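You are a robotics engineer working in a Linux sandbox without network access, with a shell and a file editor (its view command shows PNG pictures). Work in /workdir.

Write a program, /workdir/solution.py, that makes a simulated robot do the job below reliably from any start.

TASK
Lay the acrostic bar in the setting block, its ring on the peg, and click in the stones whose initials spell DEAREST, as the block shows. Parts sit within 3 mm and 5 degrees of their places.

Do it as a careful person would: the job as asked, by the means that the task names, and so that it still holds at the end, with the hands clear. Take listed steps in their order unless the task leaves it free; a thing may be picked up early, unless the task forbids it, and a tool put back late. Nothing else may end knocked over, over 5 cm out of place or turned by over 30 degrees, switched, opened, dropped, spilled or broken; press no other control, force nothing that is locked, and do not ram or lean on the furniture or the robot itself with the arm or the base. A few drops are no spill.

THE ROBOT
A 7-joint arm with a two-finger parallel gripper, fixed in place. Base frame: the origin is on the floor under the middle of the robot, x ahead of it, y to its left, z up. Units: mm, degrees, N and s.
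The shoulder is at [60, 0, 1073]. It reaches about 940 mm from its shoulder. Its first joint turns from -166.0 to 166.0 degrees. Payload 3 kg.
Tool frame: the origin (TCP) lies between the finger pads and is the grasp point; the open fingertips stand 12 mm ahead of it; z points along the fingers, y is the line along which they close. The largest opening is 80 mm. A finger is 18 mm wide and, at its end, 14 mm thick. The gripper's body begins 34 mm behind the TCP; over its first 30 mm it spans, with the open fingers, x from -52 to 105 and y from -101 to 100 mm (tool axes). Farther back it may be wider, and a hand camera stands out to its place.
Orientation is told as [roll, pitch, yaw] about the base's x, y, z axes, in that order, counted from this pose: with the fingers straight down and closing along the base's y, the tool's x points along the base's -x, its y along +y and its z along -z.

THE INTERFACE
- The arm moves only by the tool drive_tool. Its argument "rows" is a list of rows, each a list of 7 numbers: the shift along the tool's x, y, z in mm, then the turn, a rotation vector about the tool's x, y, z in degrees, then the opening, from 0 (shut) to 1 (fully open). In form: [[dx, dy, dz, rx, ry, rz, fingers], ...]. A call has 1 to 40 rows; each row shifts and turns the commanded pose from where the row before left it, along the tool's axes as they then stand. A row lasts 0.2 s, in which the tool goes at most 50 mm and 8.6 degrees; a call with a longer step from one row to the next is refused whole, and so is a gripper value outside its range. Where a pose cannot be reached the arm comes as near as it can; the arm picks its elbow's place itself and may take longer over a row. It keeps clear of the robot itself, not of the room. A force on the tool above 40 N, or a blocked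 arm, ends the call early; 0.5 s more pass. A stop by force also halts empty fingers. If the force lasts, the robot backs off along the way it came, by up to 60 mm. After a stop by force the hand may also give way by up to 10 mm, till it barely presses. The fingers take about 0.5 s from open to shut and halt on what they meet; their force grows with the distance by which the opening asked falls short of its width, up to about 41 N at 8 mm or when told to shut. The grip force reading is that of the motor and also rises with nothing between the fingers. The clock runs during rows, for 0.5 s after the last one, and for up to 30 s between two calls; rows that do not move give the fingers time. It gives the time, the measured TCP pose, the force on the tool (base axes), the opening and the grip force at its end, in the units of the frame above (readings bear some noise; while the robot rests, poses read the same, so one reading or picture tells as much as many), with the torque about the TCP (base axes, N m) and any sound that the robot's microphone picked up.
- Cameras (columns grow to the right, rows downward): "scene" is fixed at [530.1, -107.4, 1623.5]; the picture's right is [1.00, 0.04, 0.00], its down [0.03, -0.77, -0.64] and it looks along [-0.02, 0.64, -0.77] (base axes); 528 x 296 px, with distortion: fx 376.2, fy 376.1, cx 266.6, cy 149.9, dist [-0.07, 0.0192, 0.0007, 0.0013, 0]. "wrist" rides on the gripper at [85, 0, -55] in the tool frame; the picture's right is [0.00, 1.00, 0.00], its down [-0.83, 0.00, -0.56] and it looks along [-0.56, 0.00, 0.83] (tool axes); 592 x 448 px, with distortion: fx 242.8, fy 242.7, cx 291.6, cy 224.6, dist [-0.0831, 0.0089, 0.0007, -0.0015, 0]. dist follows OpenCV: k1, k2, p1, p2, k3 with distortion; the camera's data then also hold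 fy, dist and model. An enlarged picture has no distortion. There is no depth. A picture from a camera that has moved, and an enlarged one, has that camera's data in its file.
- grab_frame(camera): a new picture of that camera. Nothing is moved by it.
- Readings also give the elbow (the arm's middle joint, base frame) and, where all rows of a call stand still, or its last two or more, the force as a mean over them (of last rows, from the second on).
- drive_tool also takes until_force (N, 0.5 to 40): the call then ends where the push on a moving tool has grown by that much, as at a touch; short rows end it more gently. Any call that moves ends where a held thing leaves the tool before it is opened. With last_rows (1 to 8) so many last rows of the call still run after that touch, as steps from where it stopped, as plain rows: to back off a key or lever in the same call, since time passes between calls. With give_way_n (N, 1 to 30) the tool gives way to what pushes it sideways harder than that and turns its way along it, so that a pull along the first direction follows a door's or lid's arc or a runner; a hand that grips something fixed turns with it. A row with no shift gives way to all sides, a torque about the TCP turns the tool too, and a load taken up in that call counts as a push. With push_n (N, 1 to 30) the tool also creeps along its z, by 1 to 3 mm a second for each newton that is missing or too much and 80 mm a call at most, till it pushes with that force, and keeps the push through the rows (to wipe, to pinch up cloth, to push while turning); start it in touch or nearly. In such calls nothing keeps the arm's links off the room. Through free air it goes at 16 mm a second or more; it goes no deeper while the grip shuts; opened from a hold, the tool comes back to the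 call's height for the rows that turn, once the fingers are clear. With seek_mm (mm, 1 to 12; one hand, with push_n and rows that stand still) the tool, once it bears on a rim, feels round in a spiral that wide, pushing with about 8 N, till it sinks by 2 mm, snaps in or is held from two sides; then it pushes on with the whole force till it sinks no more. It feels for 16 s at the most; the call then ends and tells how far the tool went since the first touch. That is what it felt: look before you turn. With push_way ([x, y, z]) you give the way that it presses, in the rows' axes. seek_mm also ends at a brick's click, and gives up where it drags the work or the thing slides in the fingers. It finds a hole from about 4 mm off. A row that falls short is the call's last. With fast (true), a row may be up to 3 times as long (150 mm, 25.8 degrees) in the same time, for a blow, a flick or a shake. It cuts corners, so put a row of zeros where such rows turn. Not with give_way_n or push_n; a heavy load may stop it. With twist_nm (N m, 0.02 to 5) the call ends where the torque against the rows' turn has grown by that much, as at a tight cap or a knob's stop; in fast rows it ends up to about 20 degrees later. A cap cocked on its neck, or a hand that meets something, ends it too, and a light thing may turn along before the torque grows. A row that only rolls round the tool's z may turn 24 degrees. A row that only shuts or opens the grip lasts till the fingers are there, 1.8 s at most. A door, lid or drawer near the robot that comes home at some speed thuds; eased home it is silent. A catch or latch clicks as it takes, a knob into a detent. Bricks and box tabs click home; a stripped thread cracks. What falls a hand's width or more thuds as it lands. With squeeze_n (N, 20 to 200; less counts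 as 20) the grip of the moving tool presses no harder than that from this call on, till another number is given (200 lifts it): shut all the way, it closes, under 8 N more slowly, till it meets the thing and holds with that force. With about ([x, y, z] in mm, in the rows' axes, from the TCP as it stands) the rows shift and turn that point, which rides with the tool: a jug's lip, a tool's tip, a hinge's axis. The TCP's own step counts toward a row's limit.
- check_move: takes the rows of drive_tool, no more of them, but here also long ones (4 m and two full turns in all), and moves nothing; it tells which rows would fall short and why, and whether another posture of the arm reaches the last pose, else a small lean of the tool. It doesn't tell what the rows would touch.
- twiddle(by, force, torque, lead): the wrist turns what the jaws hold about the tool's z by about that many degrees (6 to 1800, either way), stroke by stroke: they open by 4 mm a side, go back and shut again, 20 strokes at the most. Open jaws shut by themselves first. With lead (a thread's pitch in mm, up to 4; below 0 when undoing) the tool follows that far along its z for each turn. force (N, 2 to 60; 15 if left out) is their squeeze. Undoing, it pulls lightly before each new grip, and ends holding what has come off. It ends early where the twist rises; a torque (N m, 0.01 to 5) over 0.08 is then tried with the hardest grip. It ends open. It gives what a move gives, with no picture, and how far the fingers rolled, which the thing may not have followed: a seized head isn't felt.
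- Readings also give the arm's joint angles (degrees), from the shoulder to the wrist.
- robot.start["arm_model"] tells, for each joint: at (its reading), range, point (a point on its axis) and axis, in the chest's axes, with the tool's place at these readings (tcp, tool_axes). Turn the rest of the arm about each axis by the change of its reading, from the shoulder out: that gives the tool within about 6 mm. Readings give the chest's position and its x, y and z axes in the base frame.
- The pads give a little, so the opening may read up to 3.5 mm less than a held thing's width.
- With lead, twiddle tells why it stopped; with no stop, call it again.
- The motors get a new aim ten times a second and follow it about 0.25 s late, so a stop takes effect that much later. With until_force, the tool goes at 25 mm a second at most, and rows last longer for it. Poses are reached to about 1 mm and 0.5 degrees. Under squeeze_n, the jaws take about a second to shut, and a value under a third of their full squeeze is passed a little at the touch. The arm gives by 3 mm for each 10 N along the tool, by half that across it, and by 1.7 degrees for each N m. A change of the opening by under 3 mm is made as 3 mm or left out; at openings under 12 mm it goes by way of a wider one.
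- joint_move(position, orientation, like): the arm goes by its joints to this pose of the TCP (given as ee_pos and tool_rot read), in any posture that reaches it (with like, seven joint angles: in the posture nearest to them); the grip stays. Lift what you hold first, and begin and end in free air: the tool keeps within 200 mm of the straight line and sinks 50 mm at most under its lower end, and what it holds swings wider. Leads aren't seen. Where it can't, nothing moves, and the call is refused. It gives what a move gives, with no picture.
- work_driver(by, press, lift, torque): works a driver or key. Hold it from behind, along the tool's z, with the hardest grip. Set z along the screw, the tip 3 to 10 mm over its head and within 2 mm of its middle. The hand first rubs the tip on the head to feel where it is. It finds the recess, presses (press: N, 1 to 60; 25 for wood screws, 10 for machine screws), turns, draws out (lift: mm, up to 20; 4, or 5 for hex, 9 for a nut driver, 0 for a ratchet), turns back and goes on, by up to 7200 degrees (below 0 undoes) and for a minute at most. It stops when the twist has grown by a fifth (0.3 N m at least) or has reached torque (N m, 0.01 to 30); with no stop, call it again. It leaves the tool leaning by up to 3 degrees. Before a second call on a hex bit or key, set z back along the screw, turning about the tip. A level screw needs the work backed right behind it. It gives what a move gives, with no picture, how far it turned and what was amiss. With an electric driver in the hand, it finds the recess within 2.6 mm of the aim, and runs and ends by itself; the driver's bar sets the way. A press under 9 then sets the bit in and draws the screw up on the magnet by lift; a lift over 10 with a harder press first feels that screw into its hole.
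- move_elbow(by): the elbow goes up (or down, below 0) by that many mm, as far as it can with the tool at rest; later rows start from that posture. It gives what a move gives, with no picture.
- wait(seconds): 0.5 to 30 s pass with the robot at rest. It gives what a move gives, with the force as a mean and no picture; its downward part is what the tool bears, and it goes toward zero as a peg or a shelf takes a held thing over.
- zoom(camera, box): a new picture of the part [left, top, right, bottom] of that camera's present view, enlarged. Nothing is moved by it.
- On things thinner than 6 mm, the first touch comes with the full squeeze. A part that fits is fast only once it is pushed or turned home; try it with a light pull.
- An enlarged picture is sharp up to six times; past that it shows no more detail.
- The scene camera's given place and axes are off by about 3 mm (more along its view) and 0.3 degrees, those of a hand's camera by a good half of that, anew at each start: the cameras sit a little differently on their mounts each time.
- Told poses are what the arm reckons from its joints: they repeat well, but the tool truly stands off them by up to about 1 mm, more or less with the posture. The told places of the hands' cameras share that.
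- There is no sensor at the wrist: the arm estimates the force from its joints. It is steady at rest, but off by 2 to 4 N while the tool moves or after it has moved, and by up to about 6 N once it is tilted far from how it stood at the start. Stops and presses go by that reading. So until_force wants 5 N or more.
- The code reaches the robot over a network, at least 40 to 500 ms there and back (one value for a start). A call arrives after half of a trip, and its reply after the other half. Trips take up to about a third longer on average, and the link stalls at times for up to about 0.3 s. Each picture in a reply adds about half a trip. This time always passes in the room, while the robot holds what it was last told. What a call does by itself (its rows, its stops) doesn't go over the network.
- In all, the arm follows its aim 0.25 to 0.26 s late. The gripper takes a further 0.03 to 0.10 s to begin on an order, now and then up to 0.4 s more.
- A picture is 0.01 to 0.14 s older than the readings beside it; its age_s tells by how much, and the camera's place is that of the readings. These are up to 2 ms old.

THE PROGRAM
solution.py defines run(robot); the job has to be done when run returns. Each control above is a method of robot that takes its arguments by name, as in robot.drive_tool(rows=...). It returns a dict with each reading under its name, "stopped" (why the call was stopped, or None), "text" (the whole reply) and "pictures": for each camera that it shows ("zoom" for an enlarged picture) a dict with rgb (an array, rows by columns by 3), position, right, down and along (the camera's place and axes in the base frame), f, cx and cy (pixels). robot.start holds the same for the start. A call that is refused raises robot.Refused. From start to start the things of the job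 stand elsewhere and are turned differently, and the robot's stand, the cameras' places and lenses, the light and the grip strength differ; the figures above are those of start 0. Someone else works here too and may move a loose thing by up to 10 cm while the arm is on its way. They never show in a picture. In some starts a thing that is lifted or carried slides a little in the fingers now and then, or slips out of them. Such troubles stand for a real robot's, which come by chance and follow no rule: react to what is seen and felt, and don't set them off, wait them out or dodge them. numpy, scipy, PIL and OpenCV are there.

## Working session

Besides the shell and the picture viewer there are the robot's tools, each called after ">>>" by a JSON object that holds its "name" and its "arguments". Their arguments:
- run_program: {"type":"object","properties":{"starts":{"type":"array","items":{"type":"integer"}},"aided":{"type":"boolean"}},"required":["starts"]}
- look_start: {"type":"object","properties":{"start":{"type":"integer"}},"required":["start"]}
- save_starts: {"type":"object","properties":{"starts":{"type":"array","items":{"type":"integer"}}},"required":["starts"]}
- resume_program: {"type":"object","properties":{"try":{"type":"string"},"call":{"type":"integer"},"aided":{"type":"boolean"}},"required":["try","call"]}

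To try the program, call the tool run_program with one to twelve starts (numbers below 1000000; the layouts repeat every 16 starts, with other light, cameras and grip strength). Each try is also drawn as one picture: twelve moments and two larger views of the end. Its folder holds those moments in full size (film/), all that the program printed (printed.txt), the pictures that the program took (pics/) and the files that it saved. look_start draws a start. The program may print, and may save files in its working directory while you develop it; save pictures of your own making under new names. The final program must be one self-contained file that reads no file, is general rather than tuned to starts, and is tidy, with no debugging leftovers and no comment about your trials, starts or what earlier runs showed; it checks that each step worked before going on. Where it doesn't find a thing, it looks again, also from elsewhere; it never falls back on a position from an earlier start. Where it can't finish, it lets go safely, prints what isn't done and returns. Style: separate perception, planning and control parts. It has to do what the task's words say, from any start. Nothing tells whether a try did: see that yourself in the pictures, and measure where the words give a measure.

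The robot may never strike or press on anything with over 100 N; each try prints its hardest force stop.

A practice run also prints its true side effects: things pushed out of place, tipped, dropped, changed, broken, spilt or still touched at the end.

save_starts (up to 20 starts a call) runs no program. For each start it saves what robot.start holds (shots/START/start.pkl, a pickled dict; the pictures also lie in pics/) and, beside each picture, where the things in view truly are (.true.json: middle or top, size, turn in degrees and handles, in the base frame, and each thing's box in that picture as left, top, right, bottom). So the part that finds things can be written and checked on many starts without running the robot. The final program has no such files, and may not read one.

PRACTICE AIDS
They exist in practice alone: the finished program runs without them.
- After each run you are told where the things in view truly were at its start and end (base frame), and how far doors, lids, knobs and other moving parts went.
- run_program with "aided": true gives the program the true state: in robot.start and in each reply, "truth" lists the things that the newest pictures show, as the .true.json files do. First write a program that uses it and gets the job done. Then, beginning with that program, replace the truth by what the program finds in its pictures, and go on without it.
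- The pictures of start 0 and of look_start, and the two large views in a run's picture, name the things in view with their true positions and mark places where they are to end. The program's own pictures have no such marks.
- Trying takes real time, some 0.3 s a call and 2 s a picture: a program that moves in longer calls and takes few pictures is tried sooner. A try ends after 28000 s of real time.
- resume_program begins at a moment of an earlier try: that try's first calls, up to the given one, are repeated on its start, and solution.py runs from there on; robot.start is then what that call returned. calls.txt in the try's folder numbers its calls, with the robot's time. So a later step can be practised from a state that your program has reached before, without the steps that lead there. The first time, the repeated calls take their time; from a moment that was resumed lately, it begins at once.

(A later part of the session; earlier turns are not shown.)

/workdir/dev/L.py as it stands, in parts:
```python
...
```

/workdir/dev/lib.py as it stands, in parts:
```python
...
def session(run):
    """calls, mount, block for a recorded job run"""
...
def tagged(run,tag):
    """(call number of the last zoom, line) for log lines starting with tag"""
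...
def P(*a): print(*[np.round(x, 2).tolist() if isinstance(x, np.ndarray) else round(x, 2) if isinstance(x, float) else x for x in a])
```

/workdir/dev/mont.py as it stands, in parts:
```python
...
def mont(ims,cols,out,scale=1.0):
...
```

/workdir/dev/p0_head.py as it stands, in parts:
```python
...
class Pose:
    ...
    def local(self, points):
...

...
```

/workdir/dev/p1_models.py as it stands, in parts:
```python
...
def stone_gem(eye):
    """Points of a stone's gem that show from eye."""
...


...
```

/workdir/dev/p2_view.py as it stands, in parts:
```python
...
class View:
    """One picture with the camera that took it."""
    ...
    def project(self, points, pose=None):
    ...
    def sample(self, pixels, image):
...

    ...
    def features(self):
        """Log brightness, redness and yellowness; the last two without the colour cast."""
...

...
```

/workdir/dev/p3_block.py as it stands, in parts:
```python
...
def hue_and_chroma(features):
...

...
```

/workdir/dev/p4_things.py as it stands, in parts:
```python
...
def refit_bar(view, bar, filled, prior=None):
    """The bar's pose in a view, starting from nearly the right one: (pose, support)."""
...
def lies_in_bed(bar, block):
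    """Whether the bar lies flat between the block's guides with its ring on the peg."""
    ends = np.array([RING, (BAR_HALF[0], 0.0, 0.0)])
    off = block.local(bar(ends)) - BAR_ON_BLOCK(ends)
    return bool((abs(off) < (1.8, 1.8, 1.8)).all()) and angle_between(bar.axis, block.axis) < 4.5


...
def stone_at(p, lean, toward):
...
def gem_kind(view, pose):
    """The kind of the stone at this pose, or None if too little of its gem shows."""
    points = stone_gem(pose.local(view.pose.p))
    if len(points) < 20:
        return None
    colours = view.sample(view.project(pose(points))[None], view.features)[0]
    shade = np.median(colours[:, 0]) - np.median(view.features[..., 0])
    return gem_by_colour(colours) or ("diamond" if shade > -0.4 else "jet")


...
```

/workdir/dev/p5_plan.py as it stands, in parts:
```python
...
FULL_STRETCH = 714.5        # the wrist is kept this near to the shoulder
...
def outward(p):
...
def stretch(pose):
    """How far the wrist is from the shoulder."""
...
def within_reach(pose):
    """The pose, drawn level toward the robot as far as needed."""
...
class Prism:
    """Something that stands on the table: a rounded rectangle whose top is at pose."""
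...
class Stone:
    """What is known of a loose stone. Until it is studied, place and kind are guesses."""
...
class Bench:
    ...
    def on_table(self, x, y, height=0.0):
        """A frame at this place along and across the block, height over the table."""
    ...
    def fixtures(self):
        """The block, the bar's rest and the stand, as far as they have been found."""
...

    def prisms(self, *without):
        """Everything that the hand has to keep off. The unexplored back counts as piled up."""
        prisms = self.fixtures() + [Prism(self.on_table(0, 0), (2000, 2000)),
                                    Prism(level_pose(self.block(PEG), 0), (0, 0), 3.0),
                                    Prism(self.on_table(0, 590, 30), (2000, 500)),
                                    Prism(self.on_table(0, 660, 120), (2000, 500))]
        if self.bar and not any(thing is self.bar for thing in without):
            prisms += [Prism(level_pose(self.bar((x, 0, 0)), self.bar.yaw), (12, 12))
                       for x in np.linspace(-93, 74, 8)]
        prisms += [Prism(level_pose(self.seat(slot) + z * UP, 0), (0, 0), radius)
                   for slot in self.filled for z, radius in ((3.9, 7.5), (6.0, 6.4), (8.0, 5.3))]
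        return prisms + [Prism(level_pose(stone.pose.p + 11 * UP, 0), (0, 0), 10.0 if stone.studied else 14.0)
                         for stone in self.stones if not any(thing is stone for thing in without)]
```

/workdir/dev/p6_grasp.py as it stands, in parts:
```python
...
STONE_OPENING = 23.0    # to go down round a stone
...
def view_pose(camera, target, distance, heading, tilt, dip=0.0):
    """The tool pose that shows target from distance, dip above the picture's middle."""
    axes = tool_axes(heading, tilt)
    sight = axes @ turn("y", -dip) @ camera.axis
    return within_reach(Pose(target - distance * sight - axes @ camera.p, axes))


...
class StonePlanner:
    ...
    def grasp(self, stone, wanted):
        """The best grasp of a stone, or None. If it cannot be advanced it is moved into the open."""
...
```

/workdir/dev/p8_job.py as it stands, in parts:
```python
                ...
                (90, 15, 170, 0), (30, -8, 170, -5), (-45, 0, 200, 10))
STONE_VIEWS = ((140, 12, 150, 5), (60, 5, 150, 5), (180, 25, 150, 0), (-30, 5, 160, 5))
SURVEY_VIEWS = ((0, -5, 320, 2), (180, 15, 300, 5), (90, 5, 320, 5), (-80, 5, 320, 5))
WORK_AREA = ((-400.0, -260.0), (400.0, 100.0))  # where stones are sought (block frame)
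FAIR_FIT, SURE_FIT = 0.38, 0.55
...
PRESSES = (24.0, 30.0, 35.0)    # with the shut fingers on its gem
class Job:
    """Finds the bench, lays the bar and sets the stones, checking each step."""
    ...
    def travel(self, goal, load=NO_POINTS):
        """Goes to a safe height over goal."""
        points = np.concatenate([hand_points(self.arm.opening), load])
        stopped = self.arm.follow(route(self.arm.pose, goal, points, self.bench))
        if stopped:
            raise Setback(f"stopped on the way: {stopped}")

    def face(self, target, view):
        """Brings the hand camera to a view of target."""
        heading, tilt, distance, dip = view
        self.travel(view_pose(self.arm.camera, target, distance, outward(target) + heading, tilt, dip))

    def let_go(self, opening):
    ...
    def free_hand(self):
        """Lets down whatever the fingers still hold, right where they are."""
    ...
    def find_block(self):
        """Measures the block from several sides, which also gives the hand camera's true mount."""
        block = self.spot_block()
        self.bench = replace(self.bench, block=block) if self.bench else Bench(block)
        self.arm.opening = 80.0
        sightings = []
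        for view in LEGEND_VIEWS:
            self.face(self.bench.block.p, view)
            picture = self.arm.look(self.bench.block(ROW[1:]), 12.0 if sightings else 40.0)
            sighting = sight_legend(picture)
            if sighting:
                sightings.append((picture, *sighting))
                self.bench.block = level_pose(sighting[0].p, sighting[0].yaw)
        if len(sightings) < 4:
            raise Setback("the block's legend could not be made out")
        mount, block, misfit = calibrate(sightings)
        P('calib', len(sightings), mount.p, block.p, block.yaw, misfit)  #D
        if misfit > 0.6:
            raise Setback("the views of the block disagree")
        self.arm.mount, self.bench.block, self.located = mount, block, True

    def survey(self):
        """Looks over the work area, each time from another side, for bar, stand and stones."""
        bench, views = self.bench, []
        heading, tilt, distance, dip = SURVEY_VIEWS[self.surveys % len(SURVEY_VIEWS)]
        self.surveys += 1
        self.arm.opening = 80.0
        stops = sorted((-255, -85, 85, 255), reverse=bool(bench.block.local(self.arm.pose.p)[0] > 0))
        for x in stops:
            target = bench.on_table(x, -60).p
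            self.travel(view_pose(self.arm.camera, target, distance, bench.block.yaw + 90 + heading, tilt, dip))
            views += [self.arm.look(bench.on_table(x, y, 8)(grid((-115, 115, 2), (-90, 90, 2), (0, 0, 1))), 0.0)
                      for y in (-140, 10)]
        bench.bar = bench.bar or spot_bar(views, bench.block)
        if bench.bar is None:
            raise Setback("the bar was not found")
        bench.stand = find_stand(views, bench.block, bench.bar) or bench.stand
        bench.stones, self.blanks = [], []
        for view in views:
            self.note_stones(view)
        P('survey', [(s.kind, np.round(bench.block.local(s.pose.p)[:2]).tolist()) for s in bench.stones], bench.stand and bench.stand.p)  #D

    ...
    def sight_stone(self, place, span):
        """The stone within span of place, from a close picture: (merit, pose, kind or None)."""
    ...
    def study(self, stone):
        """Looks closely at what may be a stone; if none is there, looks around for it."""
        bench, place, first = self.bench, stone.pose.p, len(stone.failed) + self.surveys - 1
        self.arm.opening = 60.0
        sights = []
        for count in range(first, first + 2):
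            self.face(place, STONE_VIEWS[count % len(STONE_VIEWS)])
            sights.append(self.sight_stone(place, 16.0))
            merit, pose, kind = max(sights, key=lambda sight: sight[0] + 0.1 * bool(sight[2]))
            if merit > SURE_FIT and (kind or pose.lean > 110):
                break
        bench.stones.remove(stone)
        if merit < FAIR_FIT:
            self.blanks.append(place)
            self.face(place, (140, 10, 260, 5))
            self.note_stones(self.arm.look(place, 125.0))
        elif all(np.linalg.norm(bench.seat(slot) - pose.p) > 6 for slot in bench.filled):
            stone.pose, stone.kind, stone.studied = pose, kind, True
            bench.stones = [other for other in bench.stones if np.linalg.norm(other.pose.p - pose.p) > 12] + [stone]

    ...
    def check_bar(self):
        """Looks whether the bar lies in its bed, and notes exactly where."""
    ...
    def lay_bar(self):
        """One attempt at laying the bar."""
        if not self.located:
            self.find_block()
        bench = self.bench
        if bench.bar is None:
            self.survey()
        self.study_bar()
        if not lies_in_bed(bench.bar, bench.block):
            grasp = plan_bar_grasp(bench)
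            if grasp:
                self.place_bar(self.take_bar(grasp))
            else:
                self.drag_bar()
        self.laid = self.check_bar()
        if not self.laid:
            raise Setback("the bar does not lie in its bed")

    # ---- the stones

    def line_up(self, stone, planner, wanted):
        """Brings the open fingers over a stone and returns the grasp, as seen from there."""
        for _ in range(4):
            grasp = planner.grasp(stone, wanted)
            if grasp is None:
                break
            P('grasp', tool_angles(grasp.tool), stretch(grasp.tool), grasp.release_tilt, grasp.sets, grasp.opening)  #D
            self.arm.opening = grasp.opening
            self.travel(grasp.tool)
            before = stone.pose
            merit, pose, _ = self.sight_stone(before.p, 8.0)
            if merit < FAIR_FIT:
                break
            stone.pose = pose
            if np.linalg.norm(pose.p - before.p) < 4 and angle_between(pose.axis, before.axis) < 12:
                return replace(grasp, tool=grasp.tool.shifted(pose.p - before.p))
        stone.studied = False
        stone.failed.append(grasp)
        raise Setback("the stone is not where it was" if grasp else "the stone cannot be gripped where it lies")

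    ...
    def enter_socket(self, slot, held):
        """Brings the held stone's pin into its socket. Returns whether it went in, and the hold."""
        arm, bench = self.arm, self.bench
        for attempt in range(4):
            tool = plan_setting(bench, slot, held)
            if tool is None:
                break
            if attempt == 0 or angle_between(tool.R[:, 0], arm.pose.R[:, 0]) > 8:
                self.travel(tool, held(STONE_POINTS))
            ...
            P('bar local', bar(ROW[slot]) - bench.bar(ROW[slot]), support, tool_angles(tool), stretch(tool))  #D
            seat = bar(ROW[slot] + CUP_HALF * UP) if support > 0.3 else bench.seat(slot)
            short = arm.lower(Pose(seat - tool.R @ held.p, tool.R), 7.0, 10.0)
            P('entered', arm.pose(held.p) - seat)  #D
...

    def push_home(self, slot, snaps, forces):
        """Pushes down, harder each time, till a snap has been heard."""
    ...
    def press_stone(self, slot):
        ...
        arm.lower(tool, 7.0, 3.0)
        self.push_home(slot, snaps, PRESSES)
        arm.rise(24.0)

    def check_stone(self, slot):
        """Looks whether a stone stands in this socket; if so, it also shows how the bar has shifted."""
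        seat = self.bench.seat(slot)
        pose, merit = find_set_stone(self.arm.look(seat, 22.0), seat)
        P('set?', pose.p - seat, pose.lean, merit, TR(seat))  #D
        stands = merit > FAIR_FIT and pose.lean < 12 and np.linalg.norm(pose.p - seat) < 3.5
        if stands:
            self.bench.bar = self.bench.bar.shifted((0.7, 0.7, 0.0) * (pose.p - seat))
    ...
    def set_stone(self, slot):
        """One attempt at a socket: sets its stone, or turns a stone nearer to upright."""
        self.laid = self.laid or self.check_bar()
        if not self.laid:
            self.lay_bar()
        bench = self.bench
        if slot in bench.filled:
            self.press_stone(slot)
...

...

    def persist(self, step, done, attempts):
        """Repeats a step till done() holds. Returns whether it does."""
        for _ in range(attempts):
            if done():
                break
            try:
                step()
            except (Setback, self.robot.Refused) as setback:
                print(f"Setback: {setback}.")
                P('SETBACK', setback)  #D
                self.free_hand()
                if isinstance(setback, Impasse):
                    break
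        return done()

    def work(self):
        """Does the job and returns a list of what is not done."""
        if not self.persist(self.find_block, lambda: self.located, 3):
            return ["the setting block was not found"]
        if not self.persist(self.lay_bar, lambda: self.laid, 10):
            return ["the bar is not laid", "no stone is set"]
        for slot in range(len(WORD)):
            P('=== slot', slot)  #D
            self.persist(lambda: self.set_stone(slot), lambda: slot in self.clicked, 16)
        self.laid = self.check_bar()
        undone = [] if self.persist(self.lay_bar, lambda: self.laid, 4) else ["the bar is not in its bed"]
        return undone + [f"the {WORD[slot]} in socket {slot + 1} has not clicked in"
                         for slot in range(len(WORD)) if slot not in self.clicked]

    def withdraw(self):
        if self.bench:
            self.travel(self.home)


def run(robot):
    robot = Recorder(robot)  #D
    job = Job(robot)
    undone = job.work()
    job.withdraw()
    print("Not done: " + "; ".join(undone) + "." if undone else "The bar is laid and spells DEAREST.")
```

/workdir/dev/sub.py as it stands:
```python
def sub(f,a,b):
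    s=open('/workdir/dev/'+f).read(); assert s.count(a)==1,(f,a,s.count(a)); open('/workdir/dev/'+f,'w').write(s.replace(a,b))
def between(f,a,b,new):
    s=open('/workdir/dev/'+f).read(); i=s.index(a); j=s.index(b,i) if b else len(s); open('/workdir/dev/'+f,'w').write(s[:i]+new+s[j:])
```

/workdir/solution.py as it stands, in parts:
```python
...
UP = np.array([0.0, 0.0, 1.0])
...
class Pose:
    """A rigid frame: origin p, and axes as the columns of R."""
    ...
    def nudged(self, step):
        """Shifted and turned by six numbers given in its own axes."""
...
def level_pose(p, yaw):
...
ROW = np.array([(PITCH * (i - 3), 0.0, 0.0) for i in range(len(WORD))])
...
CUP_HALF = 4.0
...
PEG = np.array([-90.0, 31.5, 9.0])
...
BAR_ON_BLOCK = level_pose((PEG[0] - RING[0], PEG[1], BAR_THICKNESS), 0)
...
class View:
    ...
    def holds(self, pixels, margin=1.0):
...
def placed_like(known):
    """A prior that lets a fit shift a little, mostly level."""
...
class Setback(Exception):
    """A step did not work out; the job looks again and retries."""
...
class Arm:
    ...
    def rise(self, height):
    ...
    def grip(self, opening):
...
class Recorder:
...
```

View /workdir/tmp/m.png

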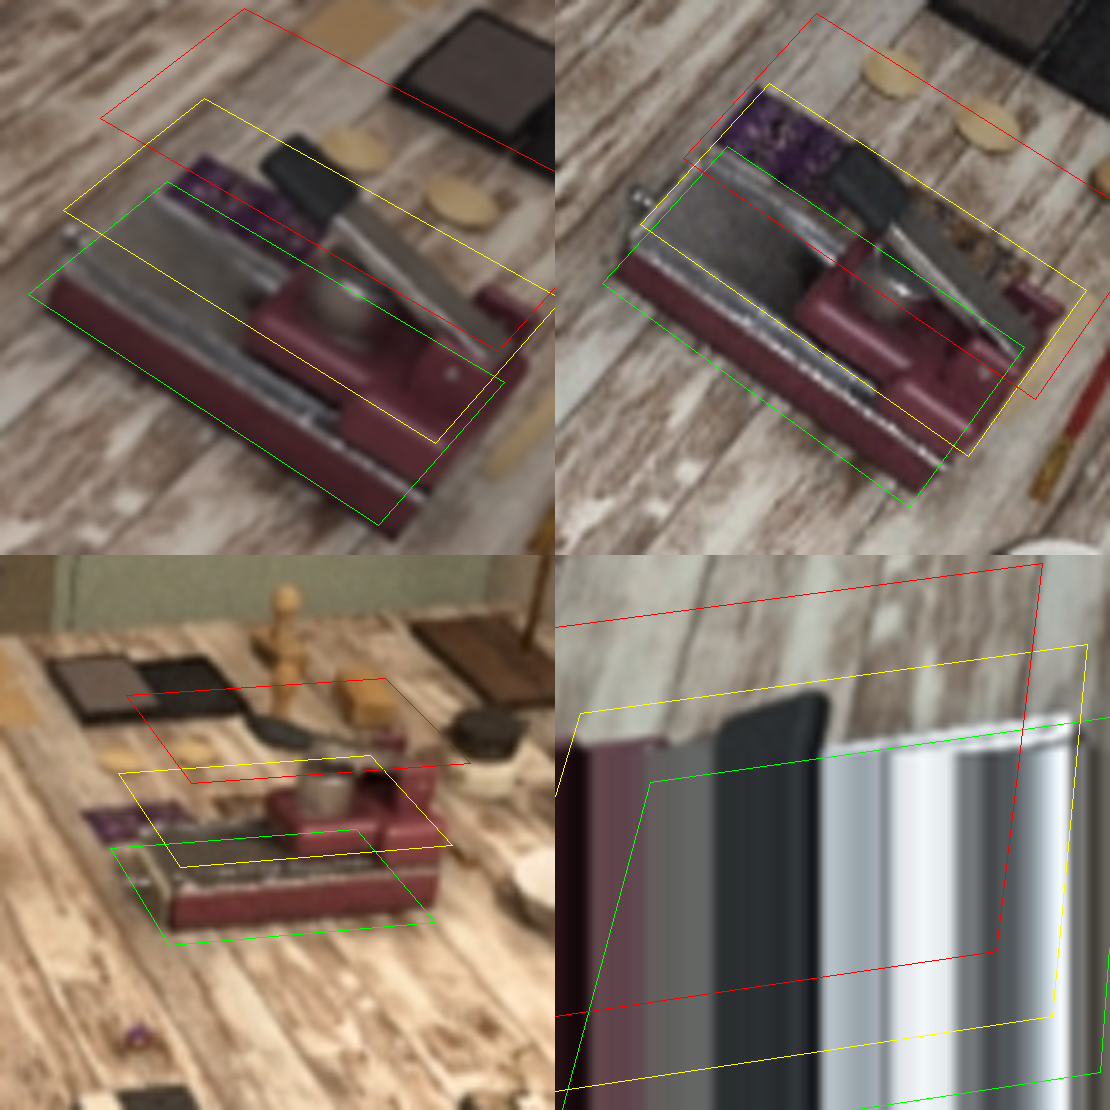

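```bash
cd /workdir/dev; cat > b8.py <<'E'
from lib import *
import collections
R=collections.defaultdict(list)
for f in sorted(glob.glob('/workdir/runs/01[013]_*/calls.pkl')):
    run=f.split('/')[-2]
    try: C,M,B=session(run)
    except Exception as e: continue
    for i,l in tagged(run,'measure'):
        m=re.match(r'measure (\[.*?\]) (\S+) (\S+) (\S+) (\S+) (.*)',l)
        p=np.array(ast.literal_eval(m.group(1))); lean,tw,merit=map(float,m.group(2,3,4)); kind=m.group(5); tr=ast.literal_eval(m.group(6))
        if merit<0.38 or tr is None or np.linalg.norm(np.array(tr[1])-p)>6: 
            if merit>=0.38: print('odd',run,i,l[:140])
            continue
        v=View(C[i][2]['pictures']['zoom'],M); pose=stone_at(p,lean,tw)
        pts=stone_gem(pose.local(v.pose.p))
        if len(pts)<20: continue
        col=v.sample(v.project(pose(pts))[None],v.features)[0]
        h,c=hue_and_chroma(np.median(col,0)); sh=np.median(col[:,0])-np.median(v.features[...,0])
        R[tr[0]].append((h,c,sh))
        if kind[:4]!=tr[0][:4]: print('WRONG',run,i,l[:140],h,c,sh)
for k,v in R.items():
    v=np.array(v); print(k,len(v),'hue',np.percentile(v[:,0],[0,5,50,95,100]).round(),'chroma',np.percentile(v[:,1],[0,5,50,100]).round(2),'shade',np.percentile(v[:,2],[0,50,100]).round(2))
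E
python3 b8.py
```

```text
WRONG 011_start183 54 measure [448.12, 601.87, 770.45] 3.07 -62.06 0.56 jet ('jet s', [450.0, 601.0, 774.0], 0, -44.0) -168.01064 0.05725414 -0.9471903
odd 011_start183 74 measure [494.08, 555.27, 769.9] 141.49 -158.95 0.61 None ('diamo', [498.0, 556.0, 778.0], 132, 26.0)
odd 011_start183 76 measure [508.68, 560.19, 769.94] 136.12 -179.8 0.38 jet ('diamo', [498.0, 556.0, 778.0], 132, 26.0)
odd 011_start183 78 measure [508.78, 554.95, 769.35] 43.85 11.19 0.43 topaz ('diamo', [498.0, 556.0, 778.0], 132, 26.0)
odd 011_start183 82 measure [495.38, 562.75, 769.88] 133.49 -166.23 0.44 None ('diamo', [498.0, 556.0, 778.0], 132, 26.0)
odd 011_start183 84 measure [496.53, 555.19, 769.85] 132.97 -163.34 0.43 None ('diamo', [498.0, 556.0, 778.0], 132, 26.0)
odd 011_start183 86 measure [496.18, 555.33, 769.86] 132.02 -164.6 0.53 None ('diamo', [498.0, 556.0, 778.0], 132, 26.0)
odd 011_start183 88 measure [495.43, 555.52, 769.86] 133.76 -161.95 0.53 None ('diamo', [498.0, 556.0, 778.0], 132, 26.0)
WRONG 011_start183 139 measure [450.16, 602.19, 775.4] 1.06 -62.02 0.71 jet ('jet s', [450.0, 602.0, 774.0], 0, -44.0) -116.691124 0.032773647 -0.6450076
WRONG 011_start183 474 measure [827.73, 441.46, 770.38] 1.11 16.66 0.42139047 diamond ('ruby ', [828.0, 441.0, 769.0], 0, -159.0) -88.46764 0.022645531 -0.117842674
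WRONG 013_start201 138 measure [444.29, 527.39, 774.45] 0.59 17.76 0.78 jet ('jet s', [445.0, 528.0, 774.0], 0, -45.0) -156.56108 0.023246419 -0.9869242
odd 013_start206 118 measure [579.89, 543.22, 794.03] 133.89 137.61 0.38 None ('ruby ', [568.0, 534.0, 792.0], 90, 53.0)
diamo 41 hue [-138. -135. -128. -114.   53.] chroma [0.01 0.05 0.08 0.13] shade [-0.34  0.    0.61]
emera 101 hue [144. 150. 153. 156. 157.] chroma [0.57 0.71 0.95 1.21] shade [-1.06 -0.75 -0.41]
ameth 40 hue [-66. -65. -62. -57. -56.] chroma [0.5  0.61 0.95 1.08] shade [-0.8  -0.48 -0.18]
ruby  43 hue [-88. -12.  -9.  -2.  -1.] chroma [0.02 0.56 1.09 1.62] shade [-1.18 -0.8  -0.12]
sapph 40 hue [-116. -114. -110. -104. -100.] chroma [0.56 0.66 0.9  1.12] shade [-0.95 -0.66 -0.36]
topaz 43 hue [72. 74. 80. 83. 84.] chroma [0.7  0.77 1.19 1.81] shade [-0.82 -0.5  -0.1 ]
jet s 3 hue [-168. -167. -157. -121. -117.] chroma [0.02 0.02 0.03 0.06] shade [-0.99 -0.95 -0.65]
coral 4 hue [22. 23. 27. 33. 33.] chroma [0.6  0.6  0.71 0.81] shade [-0.13 -0.1  -0.07]
```

```bash
cd /workdir/dev; ./L.py 011_start183 468 478; python3 - <<'E'
from lib import *
C,M,B=session('011_start183')
mont([C[i][2]['pictures']['zoom']['rgb'][:,:,::-1] for i in (472,474) if C[i][0]=='zoom'],2,'/workdir/tmp/m.png',1.0)
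E
```

```text
 #468 1 uf8 [616.3 640.0 818.5] [0.2 30.0 -159.8] w 0.0 20.3 F [-0.4 -0.7 -0.7] t 852.1 []
 #469 1 uf8 [616.1 641.2 819.6] [-0.2 29.7 -159.5] w 0.0 20.3 F [0.9 -0.8 0.4] t 852.9 []
 #470 7 uf8 [616.6 640.8 812.8] [-0.3 30.3 -160.0] w 0.0 20.6 F [0.0 -0.6 4.9] t 854.9 []
 #471 24 uf19 [616.4 640.6 812.0] [-0.2 30.4 -159.9] w 0.0 19.8 F [0.2 -0.5 3.3] t 858.6 ['heard: snap' "row 15: touch"]
 #472 4  [616.3 640.2 835.5] [-0.3 30.4 -160.0] w 0.0 20.1 F [-0.2 -1.5 -0.8] t 860.0 []
=== slot 3
 #473 20  [745.8 390.0 833.8] [0.3 5.0 89.7] w 59.8 0.0 F [1.7 0.1 0.6] t 864.6 []
 #474 zoom
measure [827.73 441.46 770.38] 1.11 16.66 0.42139047 diamond ('ruby ' [828.0 441.0 769.0] 0 -159.0)
 #475 21  [802.7 426.9 834.7] [0.5 25.1 -149.8] w 59.8 0.1 F [0.6 -0.8 -0.8] t 870.0 []
 #476 zoom
measure [828.11 441.4 770.12] 0.26 -2.05 0.77 ruby ('ruby ' [828.0 441.0 769.0] 0 -159.0)
grasp [210.0 40.0 -0.0] 708.64 40 False 23.0
 #477 3  [823.7 440.6 818.8] [-0.3 40.0 -150.2] w 22.9 0.0 F [-0.5 0.1 -0.5] t 871.8 []
 #478 zoom
measure [827.93 441.59 770.22] 0.04 -29.63 0.81 ruby ('ruby ' [828.0 441.0 769.0] 0 -159.0)
```

View /workdir/tmp/m.png

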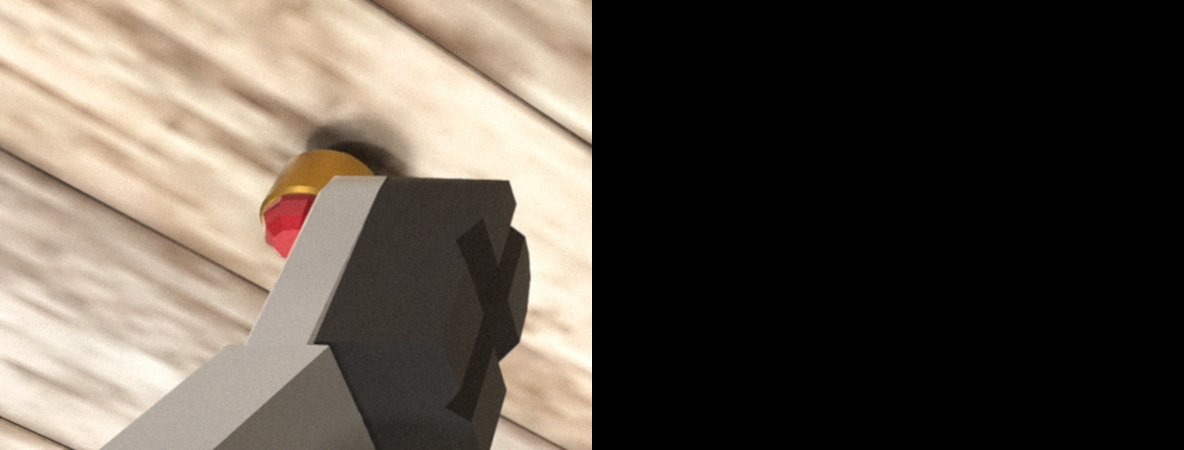

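```bash
cd /workdir/dev; mkdir -p bak; cp p*.py bak/; python3 - <<'E'
from sub import *
sub('p4_things.py','(abs(off) < (1.8, 1.8, 1.8)).all()','(abs(off) < (2.4, 2.4, 2.9)).all()')
sub('p4_things.py','shade > -0.4','shade > -0.5')
sub('p6_grasp.py','return within_reach(Pose(target - distance * sight - axes @ camera.p, axes))','return Pose(target - distance * sight - axes @ camera.p, axes)')
between('p5_plan.py','    def prisms(self, *without):','        if self.bar and not any','''    def prisms(self, *without):
        """Everything that the hand has to keep off. The back of the table counts as piled up."""
        back = max([90.0] + [self.block.local(stone.pose.p)[1] + 30 for stone in self.stones if stone.studied])
        prisms = self.fixtures() + [Prism(self.on_table(0, 0), (2000, 2000)),
                                    Prism(level_pose(self.block(PEG), 0), (0, 0), 3.0),
                                    Prism(self.on_table(0, back + 500, 35), (2000, 500)),
                                    Prism(self.on_table(0, 660, 120), (2000, 500))]
''')
J='p8_job.py'
sub(J,'(400.0, 100.0))','(400.0, 125.0))')
sub(J,'''    def face(self, target, view):
        """Brings the hand camera to a view of target."""
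        heading, tilt, distance, dip = view
        self.travel(view_pose(self.arm.camera, target, distance, outward(target) + heading, tilt, dip))
''','''    def viewpoint(self, target, view):
        """The tool pose that gives the hand camera this view of target."""
        heading, tilt, distance, dip = view
        return view_pose(self.arm.camera, target, distance, outward(target) + heading, tilt, dip)
''')
sub(J,'self.face(self.bench.block.p, view)','self.travel(self.viewpoint(self.bench.block.p, view))')
sub(J,'''        sights = []
        for count in range(first, first + 2):
            self.face(place, STONE_VIEWS[count % len(STONE_VIEWS)])
''','''        viewpoints = [self.viewpoint(place, view) for view in STONE_VIEWS]
        viewpoints = [pose for pose in viewpoints if stretch(pose) < FULL_STRETCH + 15] or viewpoints
        sights = []
        for count in range(first, first + 2):
            self.travel(viewpoints[count % len(viewpoints)])
''')
sub(J,'self.face(place, (140, 10, 260, 5))','self.travel(self.viewpoint(place, WIDE_VIEW))')
sub(J,'SURVEY_VIEWS = (','WIDE_VIEW = (160, 15, 260, 5)\nSURVEY_VIEWS = (')
sub(J,'STONE_VIEWS = ((140, 12, 150, 5), (60, 5, 150, 5), (180, 25, 150, 0), (-30, 5, 160, 5))',
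 'STONE_VIEWS = ((140, 12, 150, 5), (60, 5, 150, 5), (180, 25, 150, 0), (-30, 5, 160, 5), (150, 32, 150, 0))')
sub(J,'for y in (-140, 10)]','for y in (-140, 25)]')
sub(J,'''            merit, pose, _ = self.sight_stone(before.p, 8.0)
            if merit < FAIR_FIT:
''','''            merit, pose, kind = self.sight_stone(before.p, 8.0)
            if merit < FAIR_FIT or (grasp.sets and kind not in (stone.kind, None)):
''')
sub(J,'''            seat = bar(ROW[slot] + CUP_HALF * UP) if support > 0.3 else bench.seat(slot)
''','''            if support < 0.15:
                break
            seat = bar(ROW[slot] + CUP_HALF * UP) if support > 0.3 else bench.seat(slot)
''')
sub(J,'''        self.push_home(slot, snaps, PRESSES)
        arm.rise(24.0)
''','''        self.push_home(slot, snaps, PRESSES)
        arm.rise(24.0)
        if slot not in self.clicked:
            arm.grip(STONE_OPENING)
            if not self.check_stone(slot):
                bench.filled.remove(slot)
                bench.stones.append(Stone(level_pose(bench.seat(slot), 0), WORD[slot]))
                self.laid = False
            raise Setback("the stone did not click in")
''')
sub(J,'''    # ---- the stones
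''','''    def secure_bar(self):
        """Looks whether the bar is still in its bed, and lays it again if not."""
        self.laid = self.check_bar()
        if not self.laid:
            self.lay_bar()

    # ---- the stones
''')
sub(J,'''        self.laid = self.laid or self.check_bar()
        if not self.laid:
            self.lay_bar()
        bench = self.bench
''','''        if not self.laid:
            self.secure_bar()
        bench = self.bench
''')
between(J,'    def persist(self',None,'''    def persist(self, step, done, attempts):
        """Repeats a step, each time with empty fingers, till done() holds. Returns whether it does."""
        for _ in range(attempts):
            if done():
                break
            try:
                self.free_hand()
                step()
            except Exception as trouble:    # a setback, a refused call or a picture that makes no sense
                print(f"Setback: {trouble}")
                P('SETBACK', trouble, '' if isinstance(trouble, Setback) else traceback.format_exc())  #D
                if isinstance(trouble, Impasse):
                    break
        return done()

    def work(self):
        """Does the job and returns a list of what is not done."""
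        if not self.persist(self.find_block, lambda: self.located, 3):
            return ["the setting block was not found", "the bar is not laid", "no stone is set"]
        if not self.persist(self.lay_bar, lambda: self.laid, 10):
            return ["the bar is not laid", "no stone is set"]
        for slot in range(len(WORD)):
            P('=== slot', slot)  #D
            self.persist(lambda: self.set_stone(slot), lambda: slot in self.clicked, 16)
        self.laid = False
        undone = [] if self.persist(self.secure_bar, lambda: self.laid, 5) else ["the bar is not in its bed"]
        return undone + [f"the {WORD[slot]} in socket {slot + 1} has not clicked in"
                         for slot in range(len(WORD)) if slot not in self.clicked]

    def withdraw(self):
        """Takes the empty hand back to where it began. Returns whether it is clear of the work."""
        return self.bench is None or self.persist(lambda: self.travel(self.home),
                                                  lambda: np.linalg.norm(self.arm.pose.p - self.home.p) < 30, 3)


def run(robot):
    robot = Recorder(robot)  #D
    job = Job(robot)
    undone = job.work()
    if not job.withdraw():
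        undone.append("the hand is not back at its start")
    print("Not done: " + "; ".join(undone) + "." if undone else "The bar is laid and spells DEAREST.")
''')
sub(J,'raise Setback(f"stopped on the way: {stopped}")','raise Setback(stopped)')
E
grep -n "face(" p8_job.py; ./dev.sh; cd ..; python3 -c "import ast;ast.parse(open('solution.py').read())"; cat dev/dev.sh dev/final.sh
cd dev; cat > b9.py <<'E'
from lib import *
rng=np.random.default_rng(0); out=[]
for run in ['013_start194','013_start199','013_start206','011_start189']:
    C,M,B=session(run)
    for k,(i,l) in enumerate(tagged(run,'bar local')[:7]):
        v=View(C[i][2]['pictures']['zoom'],M)
        bar=B@BAR_ON_BLOCK
        s0=refit_bar(v,bar,set(range(k+1)),placed_like(bar))[1]
        b2=bar.nudged((rng.uniform(-5,5),rng.choice([-1,1])*rng.uniform(5,10),0,0,0,rng.uniform(-15,15)))
        out.append((s0,refit_bar(v,b2,set(range(k+1)),placed_like(b2))[1]))
print(np.array(out).round(2).T)
E
python3 b9.py
```

```text
#!/bin/bash
cd /workdir/dev; cat p[0-8]*.py devtail.py > ../solution.py; python3 -m py_compile ../solution.py
#!/bin/bash
cd /workdir/dev; cat p[0-8]*.py | grep -v '#D$' > ../solution.py; python3 -m py_compile ../solution.py
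[[0.44 0.4  0.59 0.47 0.5  0.55 0.5  0.32 0.39 0.39 0.48 0.25 0.4  0.33
  0.43 0.32 0.48 0.31 0.54 0.33 0.54 0.43 0.49 0.51 0.63 0.65 0.58 0.48]
 [0.15 0.13 0.18 0.19 0.2  0.16 0.23 0.14 0.11 0.1  0.07 0.12 0.12 0.14
  0.14 0.08 0.07 0.29 0.22 0.09 0.12 0.17 0.18 0.18 0.21 0.15 0.18 0.17]]
```

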